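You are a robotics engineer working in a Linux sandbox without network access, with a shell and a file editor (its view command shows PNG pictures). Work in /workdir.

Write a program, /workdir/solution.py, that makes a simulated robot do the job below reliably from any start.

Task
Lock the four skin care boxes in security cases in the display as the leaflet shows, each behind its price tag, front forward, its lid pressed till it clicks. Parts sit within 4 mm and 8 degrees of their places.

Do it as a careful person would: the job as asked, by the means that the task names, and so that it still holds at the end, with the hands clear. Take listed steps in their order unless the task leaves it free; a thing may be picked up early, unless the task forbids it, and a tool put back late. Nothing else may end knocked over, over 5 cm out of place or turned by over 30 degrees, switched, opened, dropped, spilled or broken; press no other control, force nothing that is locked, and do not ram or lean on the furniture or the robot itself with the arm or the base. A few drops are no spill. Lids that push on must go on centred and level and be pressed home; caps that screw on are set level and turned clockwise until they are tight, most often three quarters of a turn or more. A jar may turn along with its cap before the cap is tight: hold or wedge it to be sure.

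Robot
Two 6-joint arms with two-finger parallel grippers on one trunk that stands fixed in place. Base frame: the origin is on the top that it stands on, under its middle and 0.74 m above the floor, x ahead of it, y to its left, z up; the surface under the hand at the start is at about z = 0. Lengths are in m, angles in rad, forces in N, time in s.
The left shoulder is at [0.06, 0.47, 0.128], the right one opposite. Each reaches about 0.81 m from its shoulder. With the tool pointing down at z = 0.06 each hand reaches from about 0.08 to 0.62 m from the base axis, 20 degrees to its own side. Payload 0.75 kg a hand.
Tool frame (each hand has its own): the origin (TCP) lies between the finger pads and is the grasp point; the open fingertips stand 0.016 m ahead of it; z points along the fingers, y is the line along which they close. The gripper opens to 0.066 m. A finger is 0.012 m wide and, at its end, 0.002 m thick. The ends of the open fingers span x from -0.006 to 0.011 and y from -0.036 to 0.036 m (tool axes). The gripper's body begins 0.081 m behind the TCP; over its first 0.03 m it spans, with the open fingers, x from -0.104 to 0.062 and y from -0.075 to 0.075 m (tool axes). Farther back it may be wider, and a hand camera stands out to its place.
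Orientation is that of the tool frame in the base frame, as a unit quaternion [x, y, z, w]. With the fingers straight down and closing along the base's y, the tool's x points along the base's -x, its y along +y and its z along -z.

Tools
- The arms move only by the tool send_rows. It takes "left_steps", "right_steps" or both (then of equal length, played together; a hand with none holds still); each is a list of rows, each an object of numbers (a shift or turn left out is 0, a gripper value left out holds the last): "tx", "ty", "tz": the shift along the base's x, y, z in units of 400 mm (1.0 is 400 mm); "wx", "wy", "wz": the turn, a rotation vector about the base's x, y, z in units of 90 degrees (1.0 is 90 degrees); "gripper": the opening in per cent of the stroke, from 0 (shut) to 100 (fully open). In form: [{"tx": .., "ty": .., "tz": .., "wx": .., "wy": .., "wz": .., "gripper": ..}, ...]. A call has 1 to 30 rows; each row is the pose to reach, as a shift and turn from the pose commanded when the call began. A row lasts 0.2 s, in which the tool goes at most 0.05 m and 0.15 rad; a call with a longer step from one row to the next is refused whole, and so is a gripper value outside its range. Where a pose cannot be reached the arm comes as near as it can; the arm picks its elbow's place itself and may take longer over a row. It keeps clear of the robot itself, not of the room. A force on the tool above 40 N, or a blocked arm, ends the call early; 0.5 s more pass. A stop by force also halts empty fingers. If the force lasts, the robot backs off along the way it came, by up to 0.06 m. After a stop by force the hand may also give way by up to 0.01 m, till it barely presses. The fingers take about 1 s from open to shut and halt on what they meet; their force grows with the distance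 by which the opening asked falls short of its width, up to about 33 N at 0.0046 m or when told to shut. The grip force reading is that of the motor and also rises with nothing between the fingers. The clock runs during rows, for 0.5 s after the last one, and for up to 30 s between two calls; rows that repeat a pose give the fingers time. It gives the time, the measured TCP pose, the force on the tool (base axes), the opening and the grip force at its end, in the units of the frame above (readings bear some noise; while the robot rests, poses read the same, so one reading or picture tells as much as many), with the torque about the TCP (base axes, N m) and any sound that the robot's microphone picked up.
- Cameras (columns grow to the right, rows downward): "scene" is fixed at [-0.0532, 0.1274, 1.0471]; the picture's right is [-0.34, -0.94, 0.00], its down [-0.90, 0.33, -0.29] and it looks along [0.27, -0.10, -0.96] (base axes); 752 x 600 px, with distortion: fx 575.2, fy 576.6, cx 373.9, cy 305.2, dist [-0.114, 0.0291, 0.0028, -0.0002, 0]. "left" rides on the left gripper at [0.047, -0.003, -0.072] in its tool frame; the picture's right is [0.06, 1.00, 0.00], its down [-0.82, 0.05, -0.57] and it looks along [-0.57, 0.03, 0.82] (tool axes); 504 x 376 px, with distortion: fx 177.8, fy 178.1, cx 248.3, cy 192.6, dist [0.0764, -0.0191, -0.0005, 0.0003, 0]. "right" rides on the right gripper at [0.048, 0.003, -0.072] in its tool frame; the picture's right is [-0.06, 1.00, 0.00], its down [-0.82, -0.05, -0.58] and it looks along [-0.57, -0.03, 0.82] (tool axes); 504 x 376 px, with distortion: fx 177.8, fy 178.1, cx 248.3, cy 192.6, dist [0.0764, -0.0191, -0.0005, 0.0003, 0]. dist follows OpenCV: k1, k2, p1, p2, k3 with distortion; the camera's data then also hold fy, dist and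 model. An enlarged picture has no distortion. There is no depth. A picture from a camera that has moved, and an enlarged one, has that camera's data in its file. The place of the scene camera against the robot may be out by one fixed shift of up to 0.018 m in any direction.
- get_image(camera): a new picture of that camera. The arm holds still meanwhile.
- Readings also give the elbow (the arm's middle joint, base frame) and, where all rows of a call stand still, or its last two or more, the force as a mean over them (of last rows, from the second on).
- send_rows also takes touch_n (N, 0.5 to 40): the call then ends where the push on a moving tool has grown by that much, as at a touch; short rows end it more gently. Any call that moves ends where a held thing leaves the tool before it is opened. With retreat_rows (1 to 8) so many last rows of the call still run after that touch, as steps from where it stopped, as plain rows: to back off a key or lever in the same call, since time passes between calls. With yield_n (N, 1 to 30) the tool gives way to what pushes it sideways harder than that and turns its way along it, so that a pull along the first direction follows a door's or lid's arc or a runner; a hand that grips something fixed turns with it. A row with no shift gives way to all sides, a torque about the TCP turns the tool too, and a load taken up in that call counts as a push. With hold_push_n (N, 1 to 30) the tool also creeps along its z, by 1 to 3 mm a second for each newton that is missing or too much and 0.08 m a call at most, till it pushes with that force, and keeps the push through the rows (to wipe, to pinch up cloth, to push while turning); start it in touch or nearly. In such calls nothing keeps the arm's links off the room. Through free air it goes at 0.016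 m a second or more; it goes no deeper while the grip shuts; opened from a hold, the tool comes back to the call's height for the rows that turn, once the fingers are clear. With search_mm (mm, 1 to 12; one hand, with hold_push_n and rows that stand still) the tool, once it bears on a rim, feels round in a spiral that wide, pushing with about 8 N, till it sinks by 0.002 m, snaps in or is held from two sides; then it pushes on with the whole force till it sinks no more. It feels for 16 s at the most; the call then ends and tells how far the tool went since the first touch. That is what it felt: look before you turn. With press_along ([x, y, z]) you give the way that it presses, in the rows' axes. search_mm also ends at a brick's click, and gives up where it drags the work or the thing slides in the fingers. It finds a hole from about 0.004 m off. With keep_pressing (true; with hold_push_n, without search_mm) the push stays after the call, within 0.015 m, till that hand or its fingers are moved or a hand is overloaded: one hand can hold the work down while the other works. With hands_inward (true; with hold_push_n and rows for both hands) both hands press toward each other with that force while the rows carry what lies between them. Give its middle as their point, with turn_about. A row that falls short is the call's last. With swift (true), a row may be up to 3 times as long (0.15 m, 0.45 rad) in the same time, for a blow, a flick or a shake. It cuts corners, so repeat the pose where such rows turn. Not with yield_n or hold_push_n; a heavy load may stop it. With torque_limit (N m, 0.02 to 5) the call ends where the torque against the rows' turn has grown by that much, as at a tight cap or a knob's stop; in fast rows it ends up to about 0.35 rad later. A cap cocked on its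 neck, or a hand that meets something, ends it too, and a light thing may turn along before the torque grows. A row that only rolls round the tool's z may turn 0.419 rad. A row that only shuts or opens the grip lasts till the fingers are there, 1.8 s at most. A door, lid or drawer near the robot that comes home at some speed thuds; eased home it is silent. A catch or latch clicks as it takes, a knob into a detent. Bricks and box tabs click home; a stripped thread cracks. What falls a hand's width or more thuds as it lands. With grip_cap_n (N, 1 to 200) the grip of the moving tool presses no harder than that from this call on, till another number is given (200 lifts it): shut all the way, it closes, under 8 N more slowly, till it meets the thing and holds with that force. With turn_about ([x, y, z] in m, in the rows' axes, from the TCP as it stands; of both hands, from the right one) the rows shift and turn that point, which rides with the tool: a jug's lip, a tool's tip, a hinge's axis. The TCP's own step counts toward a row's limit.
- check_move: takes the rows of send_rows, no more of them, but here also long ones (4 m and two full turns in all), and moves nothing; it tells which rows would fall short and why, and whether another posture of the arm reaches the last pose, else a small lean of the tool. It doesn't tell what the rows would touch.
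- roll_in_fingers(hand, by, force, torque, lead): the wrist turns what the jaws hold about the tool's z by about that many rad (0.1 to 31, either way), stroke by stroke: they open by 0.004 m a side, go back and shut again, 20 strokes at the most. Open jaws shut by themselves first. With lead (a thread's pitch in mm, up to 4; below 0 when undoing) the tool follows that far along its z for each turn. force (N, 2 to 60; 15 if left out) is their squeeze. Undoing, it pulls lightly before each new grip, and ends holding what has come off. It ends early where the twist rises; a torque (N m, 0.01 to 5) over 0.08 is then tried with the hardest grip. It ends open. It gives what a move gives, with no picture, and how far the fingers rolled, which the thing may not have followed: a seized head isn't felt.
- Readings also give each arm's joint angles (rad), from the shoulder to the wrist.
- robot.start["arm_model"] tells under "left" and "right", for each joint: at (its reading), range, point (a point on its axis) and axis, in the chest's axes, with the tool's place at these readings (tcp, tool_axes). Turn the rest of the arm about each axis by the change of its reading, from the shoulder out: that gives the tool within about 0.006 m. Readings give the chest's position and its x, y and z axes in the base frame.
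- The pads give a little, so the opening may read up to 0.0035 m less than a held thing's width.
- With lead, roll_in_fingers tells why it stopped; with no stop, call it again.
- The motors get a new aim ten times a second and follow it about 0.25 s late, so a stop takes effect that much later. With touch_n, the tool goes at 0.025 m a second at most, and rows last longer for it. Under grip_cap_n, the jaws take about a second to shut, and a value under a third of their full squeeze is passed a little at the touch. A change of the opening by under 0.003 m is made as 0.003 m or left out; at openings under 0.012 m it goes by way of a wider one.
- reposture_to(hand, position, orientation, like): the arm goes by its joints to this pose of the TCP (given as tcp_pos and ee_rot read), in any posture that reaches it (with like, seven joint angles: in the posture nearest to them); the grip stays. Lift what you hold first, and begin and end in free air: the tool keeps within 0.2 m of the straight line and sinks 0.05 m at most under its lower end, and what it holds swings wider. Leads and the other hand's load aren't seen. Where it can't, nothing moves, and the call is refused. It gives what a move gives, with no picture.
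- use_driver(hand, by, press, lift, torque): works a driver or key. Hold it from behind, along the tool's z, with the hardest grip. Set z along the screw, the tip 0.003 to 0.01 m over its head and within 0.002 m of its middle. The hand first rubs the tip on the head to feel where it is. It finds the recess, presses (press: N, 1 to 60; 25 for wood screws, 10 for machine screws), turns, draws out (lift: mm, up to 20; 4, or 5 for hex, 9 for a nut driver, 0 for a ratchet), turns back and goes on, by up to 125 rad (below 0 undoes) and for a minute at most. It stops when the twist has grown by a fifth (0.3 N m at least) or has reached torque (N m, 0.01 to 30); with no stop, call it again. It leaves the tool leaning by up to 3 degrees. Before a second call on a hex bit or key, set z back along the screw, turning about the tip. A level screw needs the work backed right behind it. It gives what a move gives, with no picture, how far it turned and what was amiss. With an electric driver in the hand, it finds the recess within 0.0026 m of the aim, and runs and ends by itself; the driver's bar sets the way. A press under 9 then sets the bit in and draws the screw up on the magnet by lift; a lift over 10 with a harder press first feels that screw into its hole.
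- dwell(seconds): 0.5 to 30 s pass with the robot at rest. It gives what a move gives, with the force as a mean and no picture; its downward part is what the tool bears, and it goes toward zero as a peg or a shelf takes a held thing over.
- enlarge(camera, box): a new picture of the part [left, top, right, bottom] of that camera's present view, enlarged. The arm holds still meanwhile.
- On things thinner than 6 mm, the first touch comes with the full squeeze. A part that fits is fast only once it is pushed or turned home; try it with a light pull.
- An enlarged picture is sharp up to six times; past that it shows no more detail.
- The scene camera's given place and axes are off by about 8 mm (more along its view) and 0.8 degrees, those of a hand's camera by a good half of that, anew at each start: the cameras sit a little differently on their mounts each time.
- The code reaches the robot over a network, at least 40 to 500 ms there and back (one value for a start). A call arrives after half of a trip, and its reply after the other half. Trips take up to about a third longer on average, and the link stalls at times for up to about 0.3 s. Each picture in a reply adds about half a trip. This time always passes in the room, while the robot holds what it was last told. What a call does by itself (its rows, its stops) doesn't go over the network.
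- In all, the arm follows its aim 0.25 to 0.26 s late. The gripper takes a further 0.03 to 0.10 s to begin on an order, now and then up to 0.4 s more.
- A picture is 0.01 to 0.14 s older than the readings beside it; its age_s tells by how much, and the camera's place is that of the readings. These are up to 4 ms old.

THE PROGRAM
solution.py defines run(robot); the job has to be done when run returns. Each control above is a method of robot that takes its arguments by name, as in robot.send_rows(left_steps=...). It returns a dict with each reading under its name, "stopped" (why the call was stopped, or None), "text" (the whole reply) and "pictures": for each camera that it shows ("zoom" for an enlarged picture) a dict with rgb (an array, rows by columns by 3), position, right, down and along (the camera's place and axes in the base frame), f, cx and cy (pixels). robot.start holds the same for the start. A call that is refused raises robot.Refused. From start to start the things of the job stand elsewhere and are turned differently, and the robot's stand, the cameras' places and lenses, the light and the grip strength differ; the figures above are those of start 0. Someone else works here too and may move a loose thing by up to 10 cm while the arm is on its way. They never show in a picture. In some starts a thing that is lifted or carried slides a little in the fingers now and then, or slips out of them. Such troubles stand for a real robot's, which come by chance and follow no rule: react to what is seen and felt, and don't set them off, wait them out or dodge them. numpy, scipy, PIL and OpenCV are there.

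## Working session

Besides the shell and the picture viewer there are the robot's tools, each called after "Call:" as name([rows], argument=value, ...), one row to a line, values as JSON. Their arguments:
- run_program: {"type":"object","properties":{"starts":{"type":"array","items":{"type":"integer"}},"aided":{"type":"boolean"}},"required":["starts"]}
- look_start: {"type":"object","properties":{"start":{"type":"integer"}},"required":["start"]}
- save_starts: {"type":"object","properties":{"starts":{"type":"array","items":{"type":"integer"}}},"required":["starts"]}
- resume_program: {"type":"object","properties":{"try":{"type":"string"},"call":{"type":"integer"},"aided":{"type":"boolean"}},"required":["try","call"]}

Start 0 reads:
clock: 0.0
left_tcp_pos: [0.3702, 0.1945, 0.2187]
left_ee_rot: [-0.001, 1.0, 0.003, -0.005]
left_force: [0.8, 0.4, -0.8]
left_moment: [0.01, 0.03, 0.03]
left_width: 0.066
left_grip_force: 0.1
left_joint angles: [0.724, 0.201, 0.0, 1.344, 0.002, 1.613, 0.724]
left_elbow: [0.1481, 0.3921, 0.4099]
right_tcp_pos: [0.3294, -0.1299, 0.2187]
right_ee_rot: [-0.002, 1.0, -0.005, -0.004]
right_force: [0.2, 0.0, -0.5]
right_moment: [0.0, 0.03, 0.0]
right_width: 0.066
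right_grip_force: 0.1
right_joint angles: [0.901, 0.269, 0.0, 1.246, 0.002, 1.641, 0.897]
right_elbow: [0.1449, -0.3629, 0.401]
chest position: [0.0, 0.0001, 0.128]
chest axes: [[1.0, 0.0004, 0.0], [-0.0004, 1.0, 0.0], [0.0, 0.0, 1.0]]
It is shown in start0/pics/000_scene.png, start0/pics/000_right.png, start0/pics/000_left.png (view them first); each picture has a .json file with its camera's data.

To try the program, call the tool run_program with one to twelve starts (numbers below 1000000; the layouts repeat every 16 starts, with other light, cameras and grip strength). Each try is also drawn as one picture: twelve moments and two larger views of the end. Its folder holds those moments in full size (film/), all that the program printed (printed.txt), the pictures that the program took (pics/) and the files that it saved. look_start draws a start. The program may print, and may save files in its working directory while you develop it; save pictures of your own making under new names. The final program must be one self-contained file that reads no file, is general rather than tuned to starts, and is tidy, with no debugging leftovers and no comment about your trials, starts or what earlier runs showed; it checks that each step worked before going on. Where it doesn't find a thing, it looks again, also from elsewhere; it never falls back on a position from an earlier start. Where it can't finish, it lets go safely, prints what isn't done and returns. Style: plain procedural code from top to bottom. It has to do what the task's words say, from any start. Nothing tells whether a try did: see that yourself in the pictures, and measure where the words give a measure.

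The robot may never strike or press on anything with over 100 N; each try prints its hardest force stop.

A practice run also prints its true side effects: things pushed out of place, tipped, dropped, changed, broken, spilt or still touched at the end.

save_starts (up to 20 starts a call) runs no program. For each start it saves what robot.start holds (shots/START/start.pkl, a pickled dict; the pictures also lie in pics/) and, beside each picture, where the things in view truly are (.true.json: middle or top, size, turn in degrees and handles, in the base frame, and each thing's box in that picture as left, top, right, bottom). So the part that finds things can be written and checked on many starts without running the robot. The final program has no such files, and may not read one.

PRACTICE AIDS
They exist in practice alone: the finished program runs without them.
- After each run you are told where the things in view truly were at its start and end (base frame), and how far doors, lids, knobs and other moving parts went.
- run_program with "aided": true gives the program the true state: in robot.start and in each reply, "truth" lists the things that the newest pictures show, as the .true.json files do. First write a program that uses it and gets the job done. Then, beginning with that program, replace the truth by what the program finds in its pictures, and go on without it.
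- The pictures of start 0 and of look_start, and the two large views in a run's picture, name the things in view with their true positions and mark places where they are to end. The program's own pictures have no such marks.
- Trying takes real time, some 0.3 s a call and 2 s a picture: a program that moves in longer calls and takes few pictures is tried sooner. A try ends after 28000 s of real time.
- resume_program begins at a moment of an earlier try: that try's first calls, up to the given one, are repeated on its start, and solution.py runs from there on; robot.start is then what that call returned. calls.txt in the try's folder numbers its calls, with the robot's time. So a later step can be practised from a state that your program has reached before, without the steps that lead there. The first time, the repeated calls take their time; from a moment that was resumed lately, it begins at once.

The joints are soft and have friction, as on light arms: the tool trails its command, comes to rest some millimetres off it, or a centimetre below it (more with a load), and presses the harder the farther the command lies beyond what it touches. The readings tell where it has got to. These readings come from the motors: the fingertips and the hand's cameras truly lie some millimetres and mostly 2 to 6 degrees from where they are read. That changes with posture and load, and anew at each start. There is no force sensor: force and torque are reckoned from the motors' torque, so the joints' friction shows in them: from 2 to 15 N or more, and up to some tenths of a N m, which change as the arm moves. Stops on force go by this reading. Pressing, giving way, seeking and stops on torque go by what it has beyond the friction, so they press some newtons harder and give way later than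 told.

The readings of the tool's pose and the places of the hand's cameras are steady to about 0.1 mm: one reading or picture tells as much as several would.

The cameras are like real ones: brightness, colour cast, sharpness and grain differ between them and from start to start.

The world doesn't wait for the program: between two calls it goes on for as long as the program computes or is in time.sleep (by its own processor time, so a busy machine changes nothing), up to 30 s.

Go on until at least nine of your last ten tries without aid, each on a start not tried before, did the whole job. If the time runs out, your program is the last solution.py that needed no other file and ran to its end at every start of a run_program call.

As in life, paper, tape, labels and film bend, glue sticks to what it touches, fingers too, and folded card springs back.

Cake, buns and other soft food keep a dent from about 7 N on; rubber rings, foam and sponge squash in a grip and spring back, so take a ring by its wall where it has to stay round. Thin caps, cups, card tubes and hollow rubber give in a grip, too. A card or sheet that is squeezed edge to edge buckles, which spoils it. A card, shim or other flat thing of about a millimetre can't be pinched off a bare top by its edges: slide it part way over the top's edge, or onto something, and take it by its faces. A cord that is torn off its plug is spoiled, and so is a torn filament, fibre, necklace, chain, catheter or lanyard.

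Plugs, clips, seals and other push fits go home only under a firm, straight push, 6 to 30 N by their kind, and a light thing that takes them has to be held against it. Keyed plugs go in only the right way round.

```bash
cd /workdir; ls -laR . | head -50; cat start0/pics/*.json; nproc; free -g; python3 -c "import cv2, scipy, numpy; print(cv2.__version__, scipy.__version__, numpy.__version__)"; python3 --version
```

```text
.:
total 16
drwxr-xr-x  4 agent agent 4096 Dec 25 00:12 .
drwxr-xr-x 22 root  root  4096 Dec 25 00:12 ..
drwxr-xr-x  2 agent agent 4096 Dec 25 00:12 pics
drwxr-xr-x  3 agent agent 4096 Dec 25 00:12 start0

./pics:
total 8
drwxr-xr-x 2 agent agent 4096 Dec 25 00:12 .
drwxr-xr-x 4 agent agent 4096 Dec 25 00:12 ..

./start0:
total 12
drwxr-xr-x 3 agent agent 4096 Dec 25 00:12 .
drwxr-xr-x 4 agent agent 4096 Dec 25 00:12 ..
drwxr-xr-x 2 agent agent 4096 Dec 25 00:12 pics

./start0/pics:
total 1152
drwxr-xr-x 2 agent agent   4096 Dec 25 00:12 .
drwxr-xr-x 3 agent agent   4096 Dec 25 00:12 ..
-rw-r--r-- 1 agent agent    274 Jan  1  1970 000_left.json
-rw-r--r-- 1 agent agent 248914 Jan  1  1970 000_left.png
-rw-r--r-- 1 agent agent    277 Jan  1  1970 000_right.json
-rw-r--r-- 1 agent agent 248071 Jan  1  1970 000_right.png
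-rw-r--r-- 1 agent agent    275 Jan  1  1970 000_scene.json
-rw-r--r-- 1 agent agent 659327 Jan  1  1970 000_scene.png
{"position": [0.325, 0.1919, 0.291], "right": [-0.0607, 0.9981, 0.0089], "down": [0.8238, 0.0451, 0.5651], "along": [0.5636, 0.0417, -0.825], "f": 177.8, "cx": 248.3, "cy": 192.6, "fy": 178.1, "dist": [0.0764, -0.0191, -0.0005, 0.0003, 0], "model": "radial", "age_s": 0.088}{"position": [0.2829, -0.1276, 0.2913], "right": [0.0559, 0.9984, -0.0101], "down": [0.8226, -0.0402, 0.5673], "along": [0.566, -0.04, -0.8235], "f": 177.8, "cx": 248.3, "cy": 192.6, "fy": 178.1, "dist": [0.0764, -0.0191, -0.0005, 0.0003, 0], "model": "radial", "age_s": 0.073}{"position": [-0.0532, 0.1274, 1.0471], "right": [-0.3402, -0.9404, 0.0], "down": [-0.9, 0.3256, -0.2898], "along": [0.2725, -0.0986, -0.9571], "f": 575.2, "cx": 373.9, "cy": 305.2, "fy": 576.6, "dist": [-0.114, 0.0291, 0.0028, -0.0002, 0], "model": "radial", "age_s": 0.076}2
               total        used        free      shared  buff/cache   available
Mem:               3           0           3           0           0           3
Swap:              0           0           0
4.12.0 1.16.1 2.3.5
Python 3.13.15
```

View /workdir/start0/pics/000_scene.png

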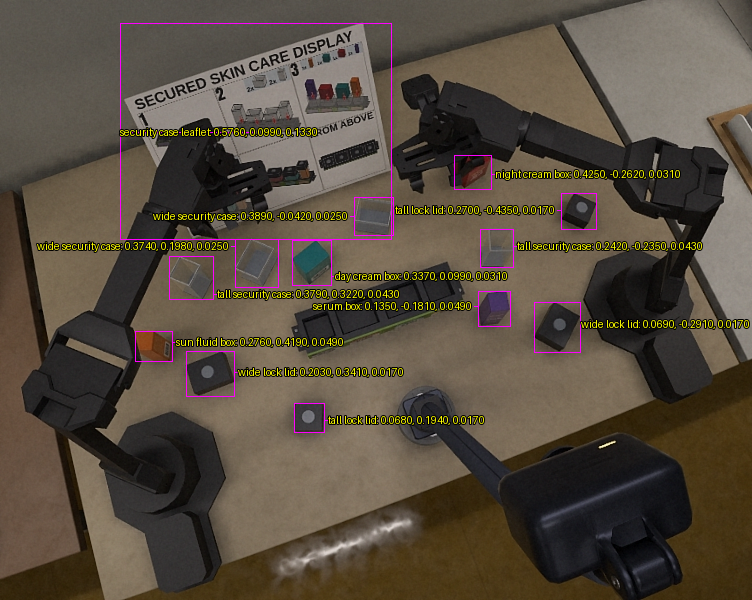

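View /workdir/start0/pics/000_right.png

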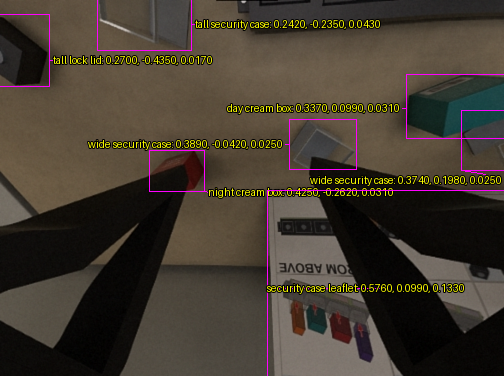

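View /workdir/start0/pics/000_left.png

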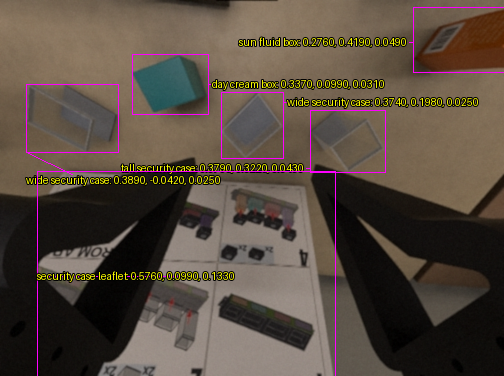

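Call:
save_starts(starts=[0,1,2,3,4,5,6,7,8,9,10,11,12,13,14,15])

```text
shots/0: start.pkl, pics/000_scene.true.json, pics/000_right.true.json, pics/000_left.true.json
shots/1: start.pkl, pics/000_scene.true.json, pics/000_right.true.json, pics/000_left.true.json
shots/2: start.pkl, pics/000_scene.true.json, pics/000_right.true.json, pics/000_left.true.json
shots/3: start.pkl, pics/000_scene.true.json, pics/000_right.true.json, pics/000_left.true.json
shots/4: start.pkl, pics/000_scene.true.json, pics/000_right.true.json, pics/000_left.true.json
shots/5: start.pkl, pics/000_scene.true.json, pics/000_right.true.json, pics/000_left.true.json
shots/6: start.pkl, pics/000_scene.true.json, pics/000_right.true.json, pics/000_left.true.json
shots/7: start.pkl, pics/000_scene.true.json, pics/000_right.true.json, pics/000_left.true.json
shots/8: start.pkl, pics/000_scene.true.json, pics/000_right.true.json, pics/000_left.true.json
shots/9: start.pkl, pics/000_scene.true.json, pics/000_right.true.json, pics/000_left.true.json
shots/10: start.pkl, pics/000_scene.true.json, pics/000_right.true.json, pics/000_left.true.json
shots/11: start.pkl, pics/000_scene.true.json, pics/000_right.true.json, pics/000_left.true.json
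shots/12: start.pkl, pics/000_scene.true.json, pics/000_right.true.json, pics/000_left.true.json
shots/13: start.pkl, pics/000_scene.true.json, pics/000_right.true.json, pics/000_left.true.json
shots/14: start.pkl, pics/000_scene.true.json, pics/000_right.true.json, pics/000_left.true.json
shots/15: start.pkl, pics/000_scene.true.json, pics/000_right.true.json, pics/000_left.true.json
```

Call:
look_start(start=1)

```text
clock: 0.0
left_tcp_pos: [0.3766, 0.1827, 0.2191]
left_ee_rot: [0.0, 1.0, 0.004, -0.005]
left_force: [0.2, 0.1, 0.2]
left_moment: [0.02, 0.01, 0.03]
left_width: 0.0659
left_grip_force: 0.1
left_joint angles: [0.737, 0.244, 0.0, 1.279, 0.002, 1.63, 0.735]
left_elbow: [0.1558, 0.382, 0.405]
right_tcp_pos: [0.396, -0.4708, 0.2136]
right_ee_rot: [-0.001, 1.0, 0.0, -0.005]
right_force: [-0.4, 0.5, -0.3]
right_moment: [-0.01, -0.04, -0.03]
right_width: 0.0659
right_grip_force: 0.0
right_joint angles: [-0.002, -0.07, 0.0, 1.7, 0.0, 1.522, -0.003]
right_elbow: [0.0989, -0.4701, 0.4308]
chest position: [-0.0001, -0.0, 0.128]
chest axes: [[1.0, 0.0, 0.0], [0.0, 1.0, 0.0], [0.0, 0.0, 1.0]]
pictures: runs/002_start1/pics/000_scene.png, runs/002_start1/pics/000_right.png, runs/002_start1/pics/000_left.png
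```

```bash
cd /workdir; cat shots/0/pics/000_scene.true.json; echo; python3 -c "
import pickle
s=pickle.load(open('shots/0/start.pkl','rb'))
for k,v in s.items():
    if k=='pictures':
        for c,p in v.items(): print(c,{a:(b if a!='rgb' else b.shape) for a,b in p.items()})
    else: print(k,':',v)
"
```

```text
{"time_s": 0.0, "things": [{"name": "tall security case", "centre": [0.379, 0.322, 0.043], "size": [0.042, 0.042, 0.086], "yaw": -42.0, "tilt": 0, "foot_top_z": [0.0, 0.086], "box": [169, 256, 213, 299]}, {"name": "serum box", "centre": [0.135, -0.181, 0.049], "size": [0.034, 0.034, 0.098], "yaw": -103.0, "tilt": 0, "foot_top_z": [0.0, 0.098], "box": [478, 291, 510, 326]}, {"name": "wide security case", "centre": [0.374, 0.198, 0.025], "size": [0.064, 0.048, 0.05], "yaw": -44.0, "tilt": 0, "foot_top_z": [0.0, 0.05], "box": [235, 239, 278, 287]}, {"name": "night cream box", "centre": [0.425, -0.262, 0.031], "size": [0.056, 0.04, 0.062], "yaw": -73.0, "tilt": 0, "foot_top_z": [0.0, 0.062], "box": [454, 155, 491, 189]}, {"name": "wide security case", "centre": [0.389, -0.042, 0.025], "size": [0.064, 0.048, 0.05], "yaw": -119.0, "tilt": 0, "foot_top_z": [0.0, 0.05], "box": [354, 197, 393, 235]}, {"name": "day cream box", "centre": [0.337, 0.099, 0.031], "size": [0.056, 0.04, 0.062], "yaw": 111.0, "tilt": 0, "foot_top_z": [0.0, 0.062], "box": [292, 240, 331, 285]}, {"name": "tall security case", "centre": [0.242, -0.235, 0.043], "size": [0.042, 0.042, 0.086], "yaw": -109.0, "tilt": 0, "foot_top_z": [0.0, 0.086], "box": [480, 229, 513, 267]}, {"name": "sun fluid box", "centre": [0.276, 0.419, 0.049], "size": [0.034, 0.034, 0.098], "yaw": 160.0, "tilt": 0, "foot_top_z": [0.0, 0.098], "box": [135, 331, 172, 361]}, {"name": "tall lock lid", "centre": [0.068, 0.194,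 0.017], "size": [0.048, 0.048, 0.034], "yaw": -19.0, "tilt": 0, "foot_top_z": [0.0, 0.034], "box": [294, 403, 324, 432]}, {"name": "wide lock lid", "centre": [0.203, 0.341, 0.017], "size": [0.07, 0.054, 0.034], "yaw": -88.0, "tilt": 0, "foot_top_z": [0.0, 0.034], "box": [186, 351, 234, 396]}, {"name": "wide lock lid", "centre": [0.069, -0.291, 0.017], "size": [0.07, 0.054, 0.034], "yaw": -51.0, "tilt": 0, "foot_top_z": [0.0, 0.034], "box": [534, 302, 580, 352]}, {"name": "tall lock lid", "centre": [0.27, -0.435, 0.017], "size": [0.048, 0.048, 0.034], "yaw": -136.0, "tilt": 0, "foot_top_z": [0.0, 0.034], "box": [561, 193, 596, 229]}, {"name": "security case leaflet", "centre": [0.576, 0.099, 0.133], "size": [0.42, 0.193, 0.265], "yaw": -89.0, "tilt": 0, "foot_top_z": [0.0, 0.265], "box": [120, 23, 391, 239]}]}
stopped : None
text : clock: 0.0
left_tcp_pos: [0.3702, 0.1945, 0.2187]
left_ee_rot: [-0.001, 1.0, 0.003, -0.005]
left_force: [0.8, 0.4, -0.8]
left_moment: [0.01, 0.03, 0.03]
left_width: 0.066
left_grip_force: 0.1
left_joint angles: [0.724, 0.201, 0.0, 1.344, 0.002, 1.613, 0.724]
left_elbow: [0.1481, 0.3921, 0.4099]
right_tcp_pos: [0.3294, -0.1299, 0.2187]
right_ee_rot: [-0.002, 1.0, -0.005, -0.004]
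right_force: [0.2, 0.0, -0.5]
right_moment: [0.0, 0.03, 0.0]
right_width: 0.066
right_grip_force: 0.1
right_joint angles: [0.901, 0.269, 0.0, 1.246, 0.002, 1.641, 0.897]
right_elbow: [0.1449, -0.3629, 0.401]
chest position: [0.0, 0.0001, 0.128]
chest axes: [[1.0, 0.0004, 0.0], [-0.0004, 1.0, 0.0], [0.0, 0.0, 1.0]]
clock : 0.0
left_tcp_pos : [0.3702, 0.1945, 0.2187]
left_ee_rot : [-0.001, 1.0, 0.003, -0.005]
left_force : [0.8, 0.4, -0.8]
left_moment : [0.01, 0.03, 0.03]
left_width : 0.066
left_grip_force : 0.1
left_joint angles : [0.724, 0.201, 0.0, 1.344, 0.002, 1.613, 0.724]
left_elbow : [0.1481, 0.3921, 0.4099]
right_tcp_pos : [0.3294, -0.1299, 0.2187]
right_ee_rot : [-0.002, 1.0, -0.005, -0.004]
right_force : [0.2, 0.0, -0.5]
right_moment : [0.0, 0.03, 0.0]
right_width : 0.066
right_grip_force : 0.1
right_joint angles : [0.901, 0.269, 0.0, 1.246, 0.002, 1.641, 0.897]
right_elbow : [0.1449, -0.3629, 0.401]
chest position : [0.0, 0.0001, 0.128]
chest axes : [[1.0, 0.0004, 0.0], [-0.0004, 1.0, 0.0], [0.0, 0.0, 1.0]]
scene {'position': array([-0.0532,  0.1274,  1.0471]), 'right': array([-0.3402, -0.9404,  0.    ]), 'down': array([-0.9   ,  0.3256, -0.2898]), 'along': array([ 0.2725, -0.0986, -0.9571]), 'f': 575.2, 'cx': 373.9, 'cy': 305.2, 'fy': 576.6, 'dist': array([-0.114 ,  0.0291,  0.0028, -0.0002,  0.    ]), 'model': 'radial', 'age_s': 0.076, 'rgb': (600, 752, 3)}
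right {'position': array([ 0.2829, -0.1276,  0.2913]), 'right': array([ 0.0559,  0.9984, -0.0101]), 'down': array([ 0.8226, -0.0402,  0.5673]), 'along': array([ 0.566 , -0.04  , -0.8235]), 'f': 177.8, 'cx': 248.3, 'cy': 192.6, 'fy': 178.1, 'dist': array([ 0.0764, -0.0191, -0.0005,  0.0003,  0.    ]), 'model': 'radial', 'age_s': 0.073, 'rgb': (376, 504, 3)}
left {'position': array([0.325 , 0.1919, 0.291 ]), 'right': array([-0.0607,  0.9981,  0.0089]), 'down': array([0.8238, 0.0451, 0.5651]), 'along': array([ 0.5636,  0.0417, -0.825 ]), 'f': 177.8, 'cx': 248.3, 'cy': 192.6, 'fy': 178.1, 'dist': array([ 0.0764, -0.0191, -0.0005,  0.0003,  0.    ]), 'model': 'radial', 'age_s': 0.088, 'rgb': (376, 504, 3)}
arm_model : {'left': {'at': [0.72518, 0.20001, 0.0, 1.34338, 0.00244, 1.61216, 0.72501], 'range': [[-3.05433, 3.05433], [-1.81514, 1.22173], [0.0, 0.0], [0.03491, 3.10669], [-3.05433, 3.05433], [-1.8326, 2.19911], [-3.05433, 3.05433]], 'point': [[0.06, 0.47, -0.048], [0.06, 0.47, 0.0], [0.06, 0.47, 0.0], [0.1483, 0.3917, 0.2822], [0.2979, 0.2591, 0.2877], [0.3727, 0.1928, 0.2904], [0.3715, 0.1936, 0.1857]], 'axis': [[0.0, 0.0, -1.0], [0.6633, 0.7484, 0.0], [0.0, 0.0, 0.0], [0.6633, 0.7484, 0.0], [-0.7481, 0.663, -0.0274], [0.6633, 0.7483, -0.0024], [0.0121, -0.0075, 0.9999]], 'slides': [False, False, False, False, False, False, False], 'tcp': [0.3704, 0.1943, 0.0907], 'tool_axes': [[-0.9999, -0.0006, 0.0113], [-0.0005, 1.0, 0.0075], [-0.0113, 0.0075, -0.9999]]}, 'right': {'at': [0.90042, 0.26843, 0.0, 1.24651, 0.00105, 1.64043, 0.8964], 'range': [[-3.05433, 3.05433], [-1.81514, 1.22173], [0.0, 0.0], [0.03491, 3.10669], [-3.05433, 3.05433], [-1.8326, 2.19911], [-3.05433, 3.05433]], 'point': [[0.06, -0.47, -0.048], [0.06, -0.47, 0.0], [0.06, -0.47, 0.0], [0.1451, -0.3627, 0.2735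], [0.2692, -0.2062, 0.2846], [0.3312, -0.128, 0.2902], [0.3303, -0.129, 0.1855]], 'axis': [[0.0, 0.0, 1.0], [-0.7835, 0.6214, 0.0], [0.0, 0.0, 0.0], [-0.7835, 0.6214, 0.0], [0.6204, 0.7823, 0.0558], [-0.7836, 0.6213, 0.001], [-0.0094, -0.0103, -0.9999]], 'slides': [False, False, False, False, False, False, False], 'tcp': [0.3294, -0.13, 0.0905], 'tool_axes': [[-1.0, -0.0032, 0.0086], [-0.0033, 0.9999, -0.0102], [-0.0086, -0.0103, -0.9999]]}}
```

View /workdir/runs/002_start1/pics/000_scene.png

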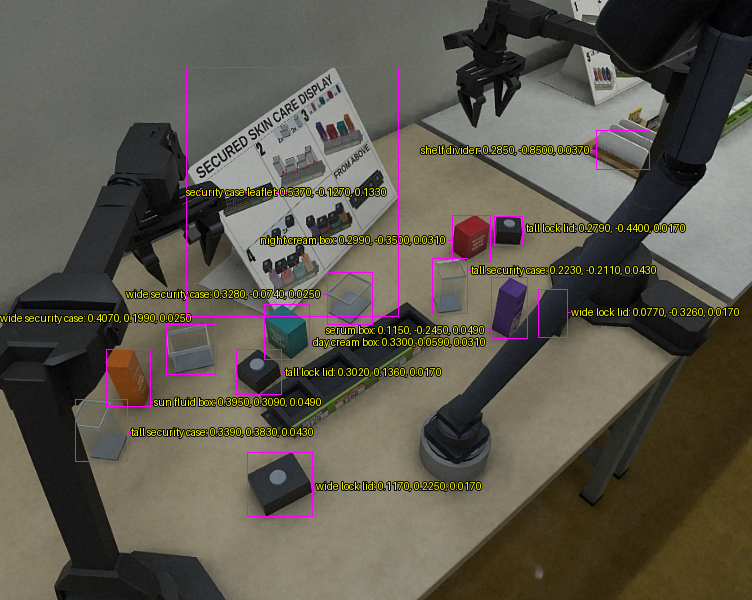

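```bash
cd /workdir; mkdir -p dev view; cat > dev/mont.py <<'E'
import pickle, numpy as np, cv2, json
for g in range(4):
    ims=[]
    for s in range(4*g,4*g+4):
        d=pickle.load(open(f'shots/{s}/start.pkl','rb'))
        p=d['pictures']['scene']
        im=p['rgb'][:,:,::-1].copy()
        print(s, im.shape, p['position'], p['along'], p['f'], p.get('dist'), d['pictures']['left']['rgb'].shape, d['pictures']['left']['f'], d['left_tcp_pos'], d['right_tcp_pos'])
        c=np.zeros((600,800,3),np.uint8); c[:min(600,im.shape[0]),:min(800,im.shape[1])]=im[:600,:800]
        cv2.putText(c,str(s),(10,30),0,1,(0,255,255),2)
        ims.append(c)
    cv2.imwrite(f'view/m{g}.png',np.vstack([np.hstack(ims[:2]),np.hstack(ims[2:])]))
E
python3 dev/mont.py
```

```text
0 (600, 752, 3) [-0.0532  0.1274  1.0471] [ 0.2725 -0.0986 -0.9571] 575.2 [-0.114   0.0291  0.0028 -0.0002  0.    ] (376, 504, 3) 177.8 [0.3702, 0.1945, 0.2187] [0.3294, -0.1299, 0.2187]
1 (600, 752, 3) [-0.2974  0.4296  0.8088] [ 0.5378 -0.4579 -0.7079] 642.6 [-0.114   0.0291  0.0028 -0.0002  0.    ] (376, 504, 3) 177.8 [0.3766, 0.1827, 0.2191] [0.396, -0.4708, 0.2136]
2 (600, 752, 3) [-0.0435  0.1999  1.0387] [ 0.2808 -0.1296 -0.951 ] 548.3 [-0.114   0.0291  0.0028 -0.0002  0.    ] (376, 504, 3) 177.8 [0.3243, 0.1428, 0.2194] [0.282, -0.0678, 0.2542]
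3 (600, 752, 3) [-0.0908  0.1217  1.0263] [ 0.3476 -0.041  -0.9367] 652.7 [-0.114   0.0291  0.0028 -0.0002  0.    ] (376, 504, 3) 177.8 [0.391, 0.3057, 0.258] [0.3482, -0.0648, 0.2171]
4 (600, 752, 3) [-0.192   0.0548  1.3605] [ 0.3081 -0.0877 -0.9473] 731.6 [-0.114   0.0291  0.0028 -0.0002  0.    ] (376, 504, 3) 177.8 [0.3375, 0.1084, 0.219] [0.3362, -0.1103, 0.2181]
5 (600, 752, 3) [-0.2243 -0.1316  1.3333] [ 0.3451  0.1946 -0.9182] 731.6 [-0.114   0.0291  0.0028 -0.0002  0.    ] (376, 504, 3) 177.8 [0.3099, 0.2818, 0.3307] [0.35, -0.054, 0.2172]
6 (600, 752, 3) [ 0.0816 -0.0867  1.0658] [ 0.1606  0.1562 -0.9746] 669.2 [-0.114   0.0291  0.0028 -0.0002  0.    ] (376, 504, 3) 177.8 [0.3263, 0.2623, 0.2195] [0.3496, -0.0582, 0.2174]
7 (600, 752, 3) [-0.0375 -0.1039  1.0286] [ 0.3024  0.2144 -0.9288] 573.1 [-0.114   0.0291  0.0028 -0.0002  0.    ] (376, 504, 3) 177.8 [0.2803, 0.2173, 0.304] [0.3459, -0.0756, 0.2173]
8 (600, 752, 3) [-0.0457 -0.2386  1.3518] [ 0.2545  0.2382 -0.9373] 731.6 [-0.114   0.0291  0.0028 -0.0002  0.    ] (376, 504, 3) 177.8 [0.2835, 0.2124, 0.3024] [0.3465, -0.0742, 0.2173]
9 (600, 752, 3) [-0.0672  0.1573  1.0373] [ 0.2573 -0.1345 -0.9569] 542.5 [-0.114   0.0291  0.0028 -0.0002  0.    ] (376, 504, 3) 177.8 [0.3235, 0.1456, 0.2191] [0.3642, -0.2048, 0.2188]
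10 (600, 752, 3) [-0.1151 -0.1403  0.9927] [ 0.3321  0.183  -0.9253] 544.4 [-0.114   0.0291  0.0028 -0.0002  0.    ] (376, 504, 3) 177.8 [0.3538, 0.2241, 0.2196] [0.3378, -0.1071, 0.218]
11 (600, 752, 3) [-0.1331  0.0769  1.041 ] [ 0.3349 -0.0455 -0.9412] 627.0 [-0.114   0.0291  0.0028 -0.0002  0.    ] (376, 504, 3) 177.8 [0.3008, 0.1874, 0.2804] [0.3312, -0.1234, 0.2189]
12 (600, 752, 3) [-0.1718 -0.1151  1.3904] [ 0.3141  0.0827 -0.9458] 731.6 [-0.114   0.0291  0.0028 -0.0002  0.    ] (376, 504, 3) 177.8 [0.3239, 0.1433, 0.2194] [0.3226, -0.1471, 0.2195]
13 (600, 752, 3) [-0.1676 -0.3337  1.3306] [ 0.3565  0.2355 -0.9041] 731.6 [-0.114   0.0291  0.0028 -0.0002  0.    ] (376, 504, 3) 177.8 [0.3371, 0.1095, 0.2179] [0.3327, -0.1214, 0.2187]
14 (600, 752, 3) [ 0.024  -0.2604  1.0608] [ 0.0819  0.192  -0.978 ] 539.1 [-0.114   0.0291  0.0028 -0.0002  0.    ] (376, 504, 3) 177.8 [0.3397, 0.1017, 0.2495] [0.3966, -0.4698, 0.2452]
15 (600, 752, 3) [ 0.0185 -0.2151  1.0634] [ 0.224   0.2784 -0.934 ] 567.8 [-0.114   0.0291  0.0028 -0.0002  0.    ] (376, 504, 3) 177.8 [0.3107, 0.1711, 0.2755] [0.3402, -0.0987, 0.2188]
```

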